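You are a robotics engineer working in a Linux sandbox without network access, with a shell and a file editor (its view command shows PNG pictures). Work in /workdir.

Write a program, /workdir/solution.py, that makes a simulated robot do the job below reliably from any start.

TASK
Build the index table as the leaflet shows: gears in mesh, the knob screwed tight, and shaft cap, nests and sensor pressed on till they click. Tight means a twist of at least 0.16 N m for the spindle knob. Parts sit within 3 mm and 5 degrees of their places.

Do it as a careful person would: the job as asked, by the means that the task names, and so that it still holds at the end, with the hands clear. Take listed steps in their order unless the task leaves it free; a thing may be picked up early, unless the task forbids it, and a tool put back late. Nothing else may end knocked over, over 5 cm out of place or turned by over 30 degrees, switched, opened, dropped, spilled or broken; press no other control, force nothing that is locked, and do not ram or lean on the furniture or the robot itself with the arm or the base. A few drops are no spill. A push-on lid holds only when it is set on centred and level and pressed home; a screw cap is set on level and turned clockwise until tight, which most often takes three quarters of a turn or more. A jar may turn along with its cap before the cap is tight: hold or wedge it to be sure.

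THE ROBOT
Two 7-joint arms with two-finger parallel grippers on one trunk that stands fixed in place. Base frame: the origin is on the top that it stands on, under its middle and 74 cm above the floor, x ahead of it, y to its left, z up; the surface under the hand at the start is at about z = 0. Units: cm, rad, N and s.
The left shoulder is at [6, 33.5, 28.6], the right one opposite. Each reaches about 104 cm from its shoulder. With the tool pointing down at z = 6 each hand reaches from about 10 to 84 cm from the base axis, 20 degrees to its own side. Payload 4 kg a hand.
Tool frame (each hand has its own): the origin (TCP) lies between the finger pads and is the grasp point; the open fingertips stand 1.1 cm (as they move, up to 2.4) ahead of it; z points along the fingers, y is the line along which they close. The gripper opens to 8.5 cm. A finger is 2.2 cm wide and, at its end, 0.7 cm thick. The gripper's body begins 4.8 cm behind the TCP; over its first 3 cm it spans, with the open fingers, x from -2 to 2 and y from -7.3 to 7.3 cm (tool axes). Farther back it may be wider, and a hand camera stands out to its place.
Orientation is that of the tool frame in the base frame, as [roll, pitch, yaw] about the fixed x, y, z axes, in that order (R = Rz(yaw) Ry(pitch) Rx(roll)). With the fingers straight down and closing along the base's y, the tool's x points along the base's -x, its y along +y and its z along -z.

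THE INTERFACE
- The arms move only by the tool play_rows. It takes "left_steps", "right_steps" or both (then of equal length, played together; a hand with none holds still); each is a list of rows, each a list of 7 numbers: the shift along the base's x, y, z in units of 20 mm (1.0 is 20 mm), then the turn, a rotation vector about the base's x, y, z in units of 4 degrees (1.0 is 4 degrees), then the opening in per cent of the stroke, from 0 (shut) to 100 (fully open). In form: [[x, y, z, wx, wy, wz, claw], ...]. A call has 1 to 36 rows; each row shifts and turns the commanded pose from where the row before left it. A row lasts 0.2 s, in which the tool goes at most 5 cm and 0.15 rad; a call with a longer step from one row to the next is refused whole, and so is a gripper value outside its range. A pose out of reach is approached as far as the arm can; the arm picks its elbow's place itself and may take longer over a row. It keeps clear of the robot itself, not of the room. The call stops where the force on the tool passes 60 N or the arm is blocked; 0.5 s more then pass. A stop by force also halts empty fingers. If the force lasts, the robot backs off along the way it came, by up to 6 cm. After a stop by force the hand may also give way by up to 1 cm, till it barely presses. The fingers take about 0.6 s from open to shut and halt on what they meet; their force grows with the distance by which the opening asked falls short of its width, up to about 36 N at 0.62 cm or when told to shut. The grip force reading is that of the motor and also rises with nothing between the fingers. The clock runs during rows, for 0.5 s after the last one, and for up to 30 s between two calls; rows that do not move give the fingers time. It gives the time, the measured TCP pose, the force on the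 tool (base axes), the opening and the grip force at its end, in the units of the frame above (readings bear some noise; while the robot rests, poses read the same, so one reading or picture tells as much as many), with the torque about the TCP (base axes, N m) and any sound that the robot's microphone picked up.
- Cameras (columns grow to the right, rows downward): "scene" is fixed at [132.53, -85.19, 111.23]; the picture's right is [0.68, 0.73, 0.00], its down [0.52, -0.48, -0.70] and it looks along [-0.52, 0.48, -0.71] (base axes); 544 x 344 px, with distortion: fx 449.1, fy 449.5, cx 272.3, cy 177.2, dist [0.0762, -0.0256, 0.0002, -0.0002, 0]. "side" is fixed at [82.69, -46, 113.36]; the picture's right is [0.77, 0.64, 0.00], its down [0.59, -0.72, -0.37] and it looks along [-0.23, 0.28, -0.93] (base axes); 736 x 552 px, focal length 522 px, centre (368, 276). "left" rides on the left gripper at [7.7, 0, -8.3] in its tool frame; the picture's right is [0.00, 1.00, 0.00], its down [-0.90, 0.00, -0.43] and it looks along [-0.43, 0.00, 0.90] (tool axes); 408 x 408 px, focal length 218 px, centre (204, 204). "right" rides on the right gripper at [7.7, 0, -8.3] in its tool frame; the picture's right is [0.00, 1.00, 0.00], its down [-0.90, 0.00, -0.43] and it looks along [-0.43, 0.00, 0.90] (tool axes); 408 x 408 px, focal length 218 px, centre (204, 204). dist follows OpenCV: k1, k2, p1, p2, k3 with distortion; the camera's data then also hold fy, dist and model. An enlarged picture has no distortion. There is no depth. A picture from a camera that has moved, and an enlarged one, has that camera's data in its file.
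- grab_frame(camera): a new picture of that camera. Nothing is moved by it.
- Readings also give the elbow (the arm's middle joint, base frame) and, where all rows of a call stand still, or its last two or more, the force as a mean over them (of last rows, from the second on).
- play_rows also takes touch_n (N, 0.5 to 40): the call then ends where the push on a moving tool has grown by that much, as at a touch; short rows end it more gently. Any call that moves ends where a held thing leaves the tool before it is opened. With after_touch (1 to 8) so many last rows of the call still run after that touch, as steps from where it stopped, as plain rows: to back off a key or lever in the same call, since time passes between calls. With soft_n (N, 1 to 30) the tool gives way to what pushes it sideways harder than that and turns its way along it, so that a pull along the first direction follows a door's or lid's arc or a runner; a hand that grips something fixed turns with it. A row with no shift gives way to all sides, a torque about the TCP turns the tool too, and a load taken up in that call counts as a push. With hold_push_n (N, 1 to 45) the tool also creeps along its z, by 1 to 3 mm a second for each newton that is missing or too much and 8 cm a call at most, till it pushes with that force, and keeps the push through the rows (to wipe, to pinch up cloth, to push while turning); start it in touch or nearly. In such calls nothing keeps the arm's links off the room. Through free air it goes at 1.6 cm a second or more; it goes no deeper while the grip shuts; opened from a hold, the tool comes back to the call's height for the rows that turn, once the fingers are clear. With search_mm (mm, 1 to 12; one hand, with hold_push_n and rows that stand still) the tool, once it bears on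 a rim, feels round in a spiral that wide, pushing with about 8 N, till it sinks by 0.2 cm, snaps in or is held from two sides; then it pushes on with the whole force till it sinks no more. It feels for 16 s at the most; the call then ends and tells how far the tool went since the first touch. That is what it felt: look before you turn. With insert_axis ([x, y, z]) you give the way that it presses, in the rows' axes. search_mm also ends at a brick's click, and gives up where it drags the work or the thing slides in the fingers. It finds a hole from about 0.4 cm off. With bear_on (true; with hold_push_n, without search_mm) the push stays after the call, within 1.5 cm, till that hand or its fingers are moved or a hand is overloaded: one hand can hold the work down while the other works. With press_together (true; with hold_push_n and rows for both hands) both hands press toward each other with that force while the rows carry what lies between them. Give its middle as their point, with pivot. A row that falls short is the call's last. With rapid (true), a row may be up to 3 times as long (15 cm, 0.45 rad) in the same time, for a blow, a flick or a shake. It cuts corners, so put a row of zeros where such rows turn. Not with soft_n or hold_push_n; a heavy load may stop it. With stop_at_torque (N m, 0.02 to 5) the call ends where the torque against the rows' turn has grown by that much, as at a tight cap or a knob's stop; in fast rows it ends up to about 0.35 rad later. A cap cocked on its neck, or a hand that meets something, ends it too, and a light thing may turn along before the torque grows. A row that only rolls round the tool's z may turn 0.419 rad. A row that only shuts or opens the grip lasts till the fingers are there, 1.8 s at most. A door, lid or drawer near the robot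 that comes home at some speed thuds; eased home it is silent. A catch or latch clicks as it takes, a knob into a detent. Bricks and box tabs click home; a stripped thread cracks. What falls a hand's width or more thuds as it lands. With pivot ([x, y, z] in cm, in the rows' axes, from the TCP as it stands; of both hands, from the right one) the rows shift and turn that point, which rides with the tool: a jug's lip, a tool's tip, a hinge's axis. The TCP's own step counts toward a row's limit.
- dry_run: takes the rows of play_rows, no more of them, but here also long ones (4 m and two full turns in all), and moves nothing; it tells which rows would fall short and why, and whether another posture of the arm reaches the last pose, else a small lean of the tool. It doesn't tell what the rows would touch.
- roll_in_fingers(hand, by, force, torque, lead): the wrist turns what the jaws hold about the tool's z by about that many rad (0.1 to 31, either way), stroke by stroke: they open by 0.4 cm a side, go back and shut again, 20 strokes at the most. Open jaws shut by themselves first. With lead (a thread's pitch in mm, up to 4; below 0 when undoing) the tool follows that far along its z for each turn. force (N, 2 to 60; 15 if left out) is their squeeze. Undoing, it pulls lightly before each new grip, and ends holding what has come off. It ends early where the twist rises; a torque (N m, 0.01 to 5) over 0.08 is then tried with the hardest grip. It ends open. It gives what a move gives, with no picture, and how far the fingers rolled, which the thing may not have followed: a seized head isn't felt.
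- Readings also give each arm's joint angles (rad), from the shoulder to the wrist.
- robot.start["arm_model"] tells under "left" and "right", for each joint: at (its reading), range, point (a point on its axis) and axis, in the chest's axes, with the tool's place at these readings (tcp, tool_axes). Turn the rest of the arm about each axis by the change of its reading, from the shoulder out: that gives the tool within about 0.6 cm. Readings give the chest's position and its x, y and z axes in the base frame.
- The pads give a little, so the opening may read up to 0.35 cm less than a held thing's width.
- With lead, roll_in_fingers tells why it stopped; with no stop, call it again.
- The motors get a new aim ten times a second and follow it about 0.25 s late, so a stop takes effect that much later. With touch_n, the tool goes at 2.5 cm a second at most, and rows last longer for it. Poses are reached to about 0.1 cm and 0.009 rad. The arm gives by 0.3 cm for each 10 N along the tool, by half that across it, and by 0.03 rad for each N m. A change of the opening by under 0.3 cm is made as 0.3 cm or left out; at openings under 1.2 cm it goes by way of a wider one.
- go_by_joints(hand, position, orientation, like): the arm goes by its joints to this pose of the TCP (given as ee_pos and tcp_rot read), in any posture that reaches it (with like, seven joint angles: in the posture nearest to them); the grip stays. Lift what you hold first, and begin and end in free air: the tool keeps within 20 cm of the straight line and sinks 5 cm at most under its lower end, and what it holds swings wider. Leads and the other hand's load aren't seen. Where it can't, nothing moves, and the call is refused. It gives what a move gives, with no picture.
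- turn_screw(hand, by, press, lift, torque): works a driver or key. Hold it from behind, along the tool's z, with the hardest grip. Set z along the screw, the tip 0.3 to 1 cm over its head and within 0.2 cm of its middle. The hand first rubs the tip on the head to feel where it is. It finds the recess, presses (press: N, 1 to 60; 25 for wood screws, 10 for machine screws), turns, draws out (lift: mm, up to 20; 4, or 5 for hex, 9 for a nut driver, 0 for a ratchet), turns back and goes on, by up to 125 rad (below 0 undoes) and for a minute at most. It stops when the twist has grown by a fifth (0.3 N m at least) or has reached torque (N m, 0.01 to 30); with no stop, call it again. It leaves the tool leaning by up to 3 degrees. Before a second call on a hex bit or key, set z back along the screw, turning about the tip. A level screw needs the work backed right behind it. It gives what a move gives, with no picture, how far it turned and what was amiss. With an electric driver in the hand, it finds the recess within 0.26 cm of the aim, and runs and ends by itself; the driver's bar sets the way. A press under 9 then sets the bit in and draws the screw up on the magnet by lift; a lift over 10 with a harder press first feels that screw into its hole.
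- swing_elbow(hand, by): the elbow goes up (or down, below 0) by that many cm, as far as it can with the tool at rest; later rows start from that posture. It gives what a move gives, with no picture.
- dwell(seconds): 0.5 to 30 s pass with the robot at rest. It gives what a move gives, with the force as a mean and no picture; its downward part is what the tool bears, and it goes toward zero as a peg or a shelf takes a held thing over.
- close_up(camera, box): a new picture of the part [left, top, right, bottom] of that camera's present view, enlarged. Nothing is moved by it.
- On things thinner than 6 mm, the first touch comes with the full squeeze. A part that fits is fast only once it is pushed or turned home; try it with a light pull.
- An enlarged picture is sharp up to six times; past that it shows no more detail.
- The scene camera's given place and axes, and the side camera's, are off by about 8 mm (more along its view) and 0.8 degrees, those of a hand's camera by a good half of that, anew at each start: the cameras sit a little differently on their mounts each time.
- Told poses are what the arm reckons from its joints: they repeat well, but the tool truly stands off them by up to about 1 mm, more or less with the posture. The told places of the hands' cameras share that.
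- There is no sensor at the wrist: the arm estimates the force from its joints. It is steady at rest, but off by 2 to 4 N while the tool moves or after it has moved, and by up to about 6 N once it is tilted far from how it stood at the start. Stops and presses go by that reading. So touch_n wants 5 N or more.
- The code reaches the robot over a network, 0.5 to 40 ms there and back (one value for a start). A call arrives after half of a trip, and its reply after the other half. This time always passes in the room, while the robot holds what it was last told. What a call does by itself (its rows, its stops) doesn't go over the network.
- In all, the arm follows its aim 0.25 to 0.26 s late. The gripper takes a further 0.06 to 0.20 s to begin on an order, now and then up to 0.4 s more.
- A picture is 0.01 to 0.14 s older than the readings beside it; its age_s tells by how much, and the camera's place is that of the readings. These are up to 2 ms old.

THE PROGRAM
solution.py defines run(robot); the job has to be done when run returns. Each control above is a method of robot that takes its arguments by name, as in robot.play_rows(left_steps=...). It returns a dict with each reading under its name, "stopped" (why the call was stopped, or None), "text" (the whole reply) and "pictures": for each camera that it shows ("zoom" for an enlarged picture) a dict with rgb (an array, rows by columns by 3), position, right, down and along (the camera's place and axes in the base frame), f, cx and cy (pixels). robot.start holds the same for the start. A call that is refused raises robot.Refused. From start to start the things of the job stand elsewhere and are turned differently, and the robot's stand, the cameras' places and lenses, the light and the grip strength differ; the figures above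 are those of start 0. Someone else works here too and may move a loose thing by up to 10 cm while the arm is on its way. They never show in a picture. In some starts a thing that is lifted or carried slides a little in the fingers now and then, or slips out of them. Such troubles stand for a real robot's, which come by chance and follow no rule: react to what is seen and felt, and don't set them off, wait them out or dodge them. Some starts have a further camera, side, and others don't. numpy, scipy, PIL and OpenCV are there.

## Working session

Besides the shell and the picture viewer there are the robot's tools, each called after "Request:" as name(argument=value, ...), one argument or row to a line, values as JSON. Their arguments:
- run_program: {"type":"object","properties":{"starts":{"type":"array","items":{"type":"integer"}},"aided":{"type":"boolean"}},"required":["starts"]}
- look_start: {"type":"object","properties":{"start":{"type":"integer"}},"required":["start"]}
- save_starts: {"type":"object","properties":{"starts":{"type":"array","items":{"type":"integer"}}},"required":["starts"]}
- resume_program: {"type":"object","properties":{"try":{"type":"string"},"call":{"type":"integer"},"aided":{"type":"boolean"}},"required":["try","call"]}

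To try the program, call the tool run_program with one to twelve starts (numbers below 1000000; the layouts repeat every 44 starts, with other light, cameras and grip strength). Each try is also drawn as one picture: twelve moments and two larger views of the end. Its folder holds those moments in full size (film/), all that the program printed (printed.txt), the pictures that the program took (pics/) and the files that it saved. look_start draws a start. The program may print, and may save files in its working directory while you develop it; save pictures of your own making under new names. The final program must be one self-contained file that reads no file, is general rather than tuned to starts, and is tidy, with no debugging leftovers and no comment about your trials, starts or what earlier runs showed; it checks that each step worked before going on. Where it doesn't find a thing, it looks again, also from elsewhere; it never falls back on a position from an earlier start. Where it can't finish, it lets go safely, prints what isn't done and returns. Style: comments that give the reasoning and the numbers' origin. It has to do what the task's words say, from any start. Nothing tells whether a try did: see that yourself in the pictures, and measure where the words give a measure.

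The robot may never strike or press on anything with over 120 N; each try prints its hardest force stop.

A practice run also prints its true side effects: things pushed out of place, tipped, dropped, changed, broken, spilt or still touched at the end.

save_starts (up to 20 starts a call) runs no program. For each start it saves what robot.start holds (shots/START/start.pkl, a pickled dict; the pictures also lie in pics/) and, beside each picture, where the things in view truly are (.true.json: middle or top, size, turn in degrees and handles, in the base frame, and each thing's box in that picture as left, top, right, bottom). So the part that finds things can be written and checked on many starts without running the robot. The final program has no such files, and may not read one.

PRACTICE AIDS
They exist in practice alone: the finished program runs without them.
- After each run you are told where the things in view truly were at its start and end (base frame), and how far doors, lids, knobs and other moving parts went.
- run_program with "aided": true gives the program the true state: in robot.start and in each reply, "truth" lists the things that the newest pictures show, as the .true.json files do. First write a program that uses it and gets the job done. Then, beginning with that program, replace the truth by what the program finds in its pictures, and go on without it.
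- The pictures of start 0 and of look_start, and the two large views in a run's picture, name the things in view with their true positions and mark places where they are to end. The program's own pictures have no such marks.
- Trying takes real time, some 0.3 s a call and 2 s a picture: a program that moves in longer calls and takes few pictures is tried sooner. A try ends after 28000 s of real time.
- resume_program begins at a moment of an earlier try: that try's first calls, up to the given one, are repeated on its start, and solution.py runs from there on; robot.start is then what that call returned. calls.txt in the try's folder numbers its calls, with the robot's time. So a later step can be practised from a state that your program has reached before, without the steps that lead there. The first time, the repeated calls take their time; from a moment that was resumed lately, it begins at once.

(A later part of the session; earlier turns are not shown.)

View /workdir/dev/a.png

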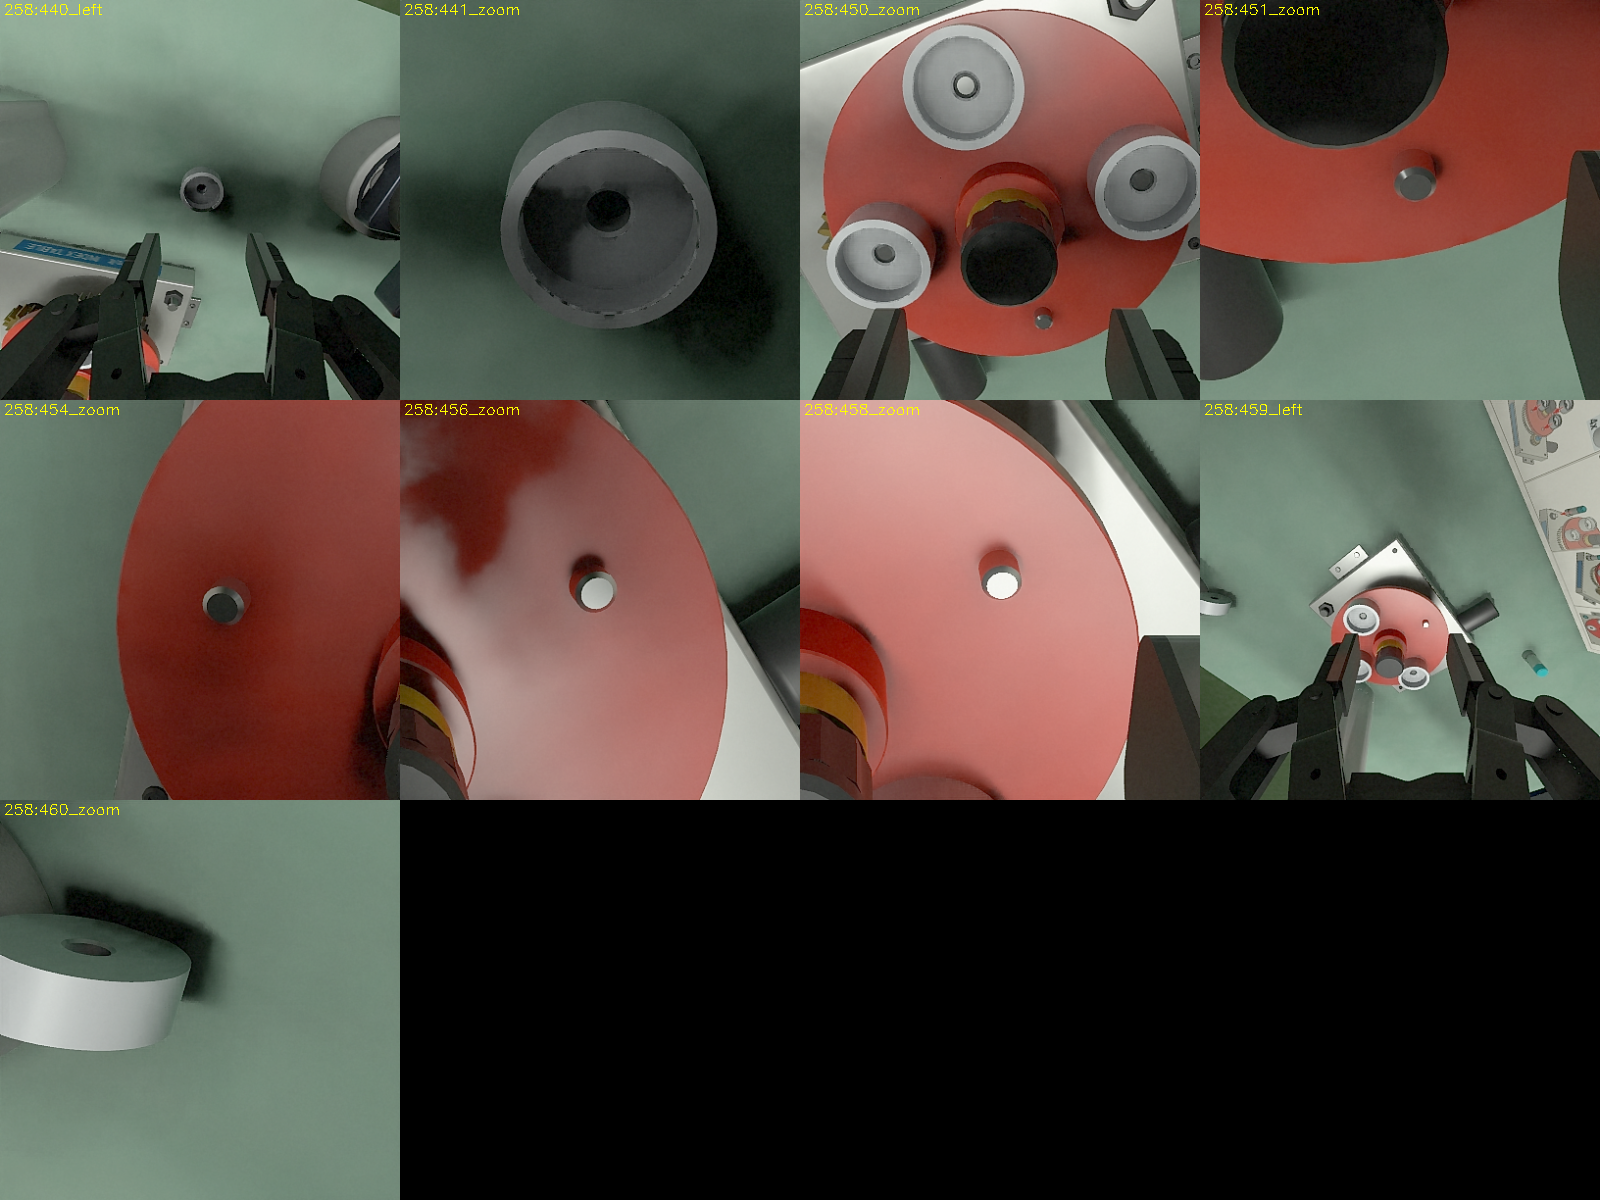

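```bash
cd /workdir && grep -n "\.width\|gaps(" src/* && cat dev/ed.py && cat dev/build.sh && grep -n "def match_again" -A22 src/20_vision.py
```

```text
src/10_head.py:243:        sides = [] if self.wide else [flanks(self.width / 2, self.bright + 0.2, self.height - 0.2, eye)]
src/40_arm.py:55:            wide = posts[:, 2] > gripped.kind.width / 2 + 0.15
src/40_arm.py:133:        return -0.6 < self.gap - self.held.kind.width < 0.4
src/60_job.py:14:def gaps(kind):
src/60_job.py:15:    return [kind.width, kind.width + OPEN_BY]
src/60_job.py:44:    return tips - tip_ahead(kind.width) * axes[:, :, 2], axes
src/60_job.py:53:    worth = arm.rate(places, axes, rises, gaps(part.kind), part)
src/60_job.py:177:                worth = arm.rate(*grasps(part, lean), (CARRY - part.pose.at[2]) * UP, gaps(kind), part)
src/60_job.py:191:            taking = arm.rate(places, axes, HOVER * UP, gaps(kind), part)
src/60_job.py:216:            worth = arm.rate(spots[k] - under, axes, HOVER * UP, gaps(kind))
src/60_job.py:259:        self.use(arm).set_gap(kind.width + OPEN_BY)
src/60_job.py:271:        if changed or arm.rate(grasp.pose.at, grasp.pose.axes, grasp.rise, gaps(kind), part)[0] == -np.inf:
src/60_job.py:285:        arm.set_gap(kind.width + OPEN_BY)
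src/60_job.py:372:            if arm.rate(tool(lowest + 0.1).at, tool(0).axes, 0 * UP, gaps(kind), Part(kind, goal))[0] == -np.inf:
src/60_job.py:441:            worth = (arm.rate(places, axes, HOVER * UP, gaps(NEST), nest) + (arm is self.active)
src/60_job.py:442:                     + arm.rate(back(places), back.axes @ axes, HOVER * UP, gaps(NEST), nest))
src/60_job.py:448:        self.use(arm).set_gap(NEST.width + OPEN_BY)
src/60_job.py:457:        arm.set_gap(NEST.width + OPEN_BY)
src/60_job.py:468:            arm.set_gap(kind.width + OPEN_BY)
def sub(f, a, b):
    f='/workdir/src/'+f if '/' not in f else f
    s=open(f).read()
    if s.count(a)!=1: print('!!! NOT APPLIED', f, s.count(a), a[:90]); return
    open(f,'w').write(s.replace(a,b))
def cut(f, a, b, new):
    f='/workdir/src/'+f if '/' not in f else f
    s=open(f).read(); i=s.index(a); j=s.index(b,i+1) if b else len(s); open(f,'w').write(s[:i]+new+s[j:])
#!/bin/bash
# usage: build.sh [extra files appended]
cd /workdir; cat src/[0-9]*.py "$@" > solution.py; cat src/[0-9]*.py > dev/core.py
287:def match_again(view, part):
288-    """A known part in a nearer picture; None if it isn't there. A glint may wash out its colour.
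289-    One that has fallen over may have settled at another tilt, or have been seen the wrong way round."""
290-    if not part.tilt:
291-        pose = match_upright(view, part.kind, part.pose, 0.8)
292-        return Part(part.kind, pose) if view.support(part.wire, pose) > SURE - 0.05 else None
293-    guesses = [part]
294-    if not part.kind.wide:
295-        guesses += [part.kind.resting(part.spot, part.yaw, part.tilt + over) for over in (0.2, -0.2) if not part.flat]
296-        guesses += [guess.flipped() for guess in guesses]
297-    seen, fit = match_best(view, guesses, 0.8)
298-    return seen if fit > SURE - 0.15 else None
299-
300-
301-def match_seated(view, guess):
302-    """A part on its post, where it may be caught up to 2.2 too high, and how well it fits."""
303-    kind = guess.kind
304-    poses = guess.pose.spun(span(min(kind.period / 2, 0.23), 0.1 / kind.radius))
305-    pose = view.scan(kind.wire, poses, grid(span(0.1, 0.1), span(0.1, 0.1), np.arange(-0.3, 2.3, 0.1)), 0.07)
306-    pose = view.refine(kind.wire, pose, (0.05, 0.05, 0.2, FIXED, FIXED, 0.05 if kind.period else FIXED))
307-    return Part(kind, pose), likeness(view, Part(kind, pose))
308-
309-
```

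```bash
cd /workdir && ls dev dev/st 2>/dev/null | head -150; df -h /workdir | tail -1; nproc
```

```text
dev:
a.png
a0.png
a132.png
a134.png
acc.py
b.png
build.sh
c1.py
c2.py
cal.pkl
cal.py
cal2.py
calls.py
core.py
core_old.py
draw
draw_011_start44
draw_011_start52
draw_011_start65
draw_011_start83
e.py
ed.py
f0.txt
f1.txt
fake.py
g1.py
g2.py
g3.py
g4.py
geo.py
grab.py
h1.py
h2.py
h3.py
h4.py
h5.py
h6.py
held
hold_010_start3.pkl
hold_011_start44.pkl
hold_011_start52.pkl
hold_011_start56.pkl
hold_011_start57.pkl
hold_011_start61.pkl
hold_011_start64.pkl
hold_011_start65.pkl
hold_011_start69.pkl
hold_011_start83.pkl
hold_011_start84.pkl
hold_data.py
id_014_start1.pkl
id_014_start26.pkl
id_014_start3.pkl
id_014_start8.pkl
ids
k1.py
k10.py
k11.py
k2.py
k3.py
k4.py
k5.py
k6.py
k7.py
k8.py
k9.py
kin0.py
ld.py
legs.pkl
lib0.py
m1.py
m2.py
m3.py
m4.py
m5.py
m6.py
m7.py
m8.py
m9.py
map.py
mont.py
n1.py
n2.py
p
pic.py
pl.py
plates.pkl
pm.py
q1.py
q2.py
q3.py
q4.py
q5.py
replay.py
sc.py
sc.txt
sheet.png
sheet.py
show.sh
slips.py
st
state.py
sum.py
t1.py
t2.py
t3.py
t4.py
tile.py
tr.py
tr2.py
truth.py
undef.py
vw.py
w4.py
w5.py
w6.py
why.py
why2.py
why3.py
wrap.py
x005.pkl
x006.pkl
x1.py
x2.py
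x3.py
x4.py
x4m.py
x5.py
x6.py
x7.py
x8.py
x9.py
z1.py
z2.py
z3.py
z4.py
z5.py
z6.py
z7.py

dev/st:
025_start172_417.pkl
025_start174_108.pkl
/dev/vda        252G   12G   70G  15% /
2
```

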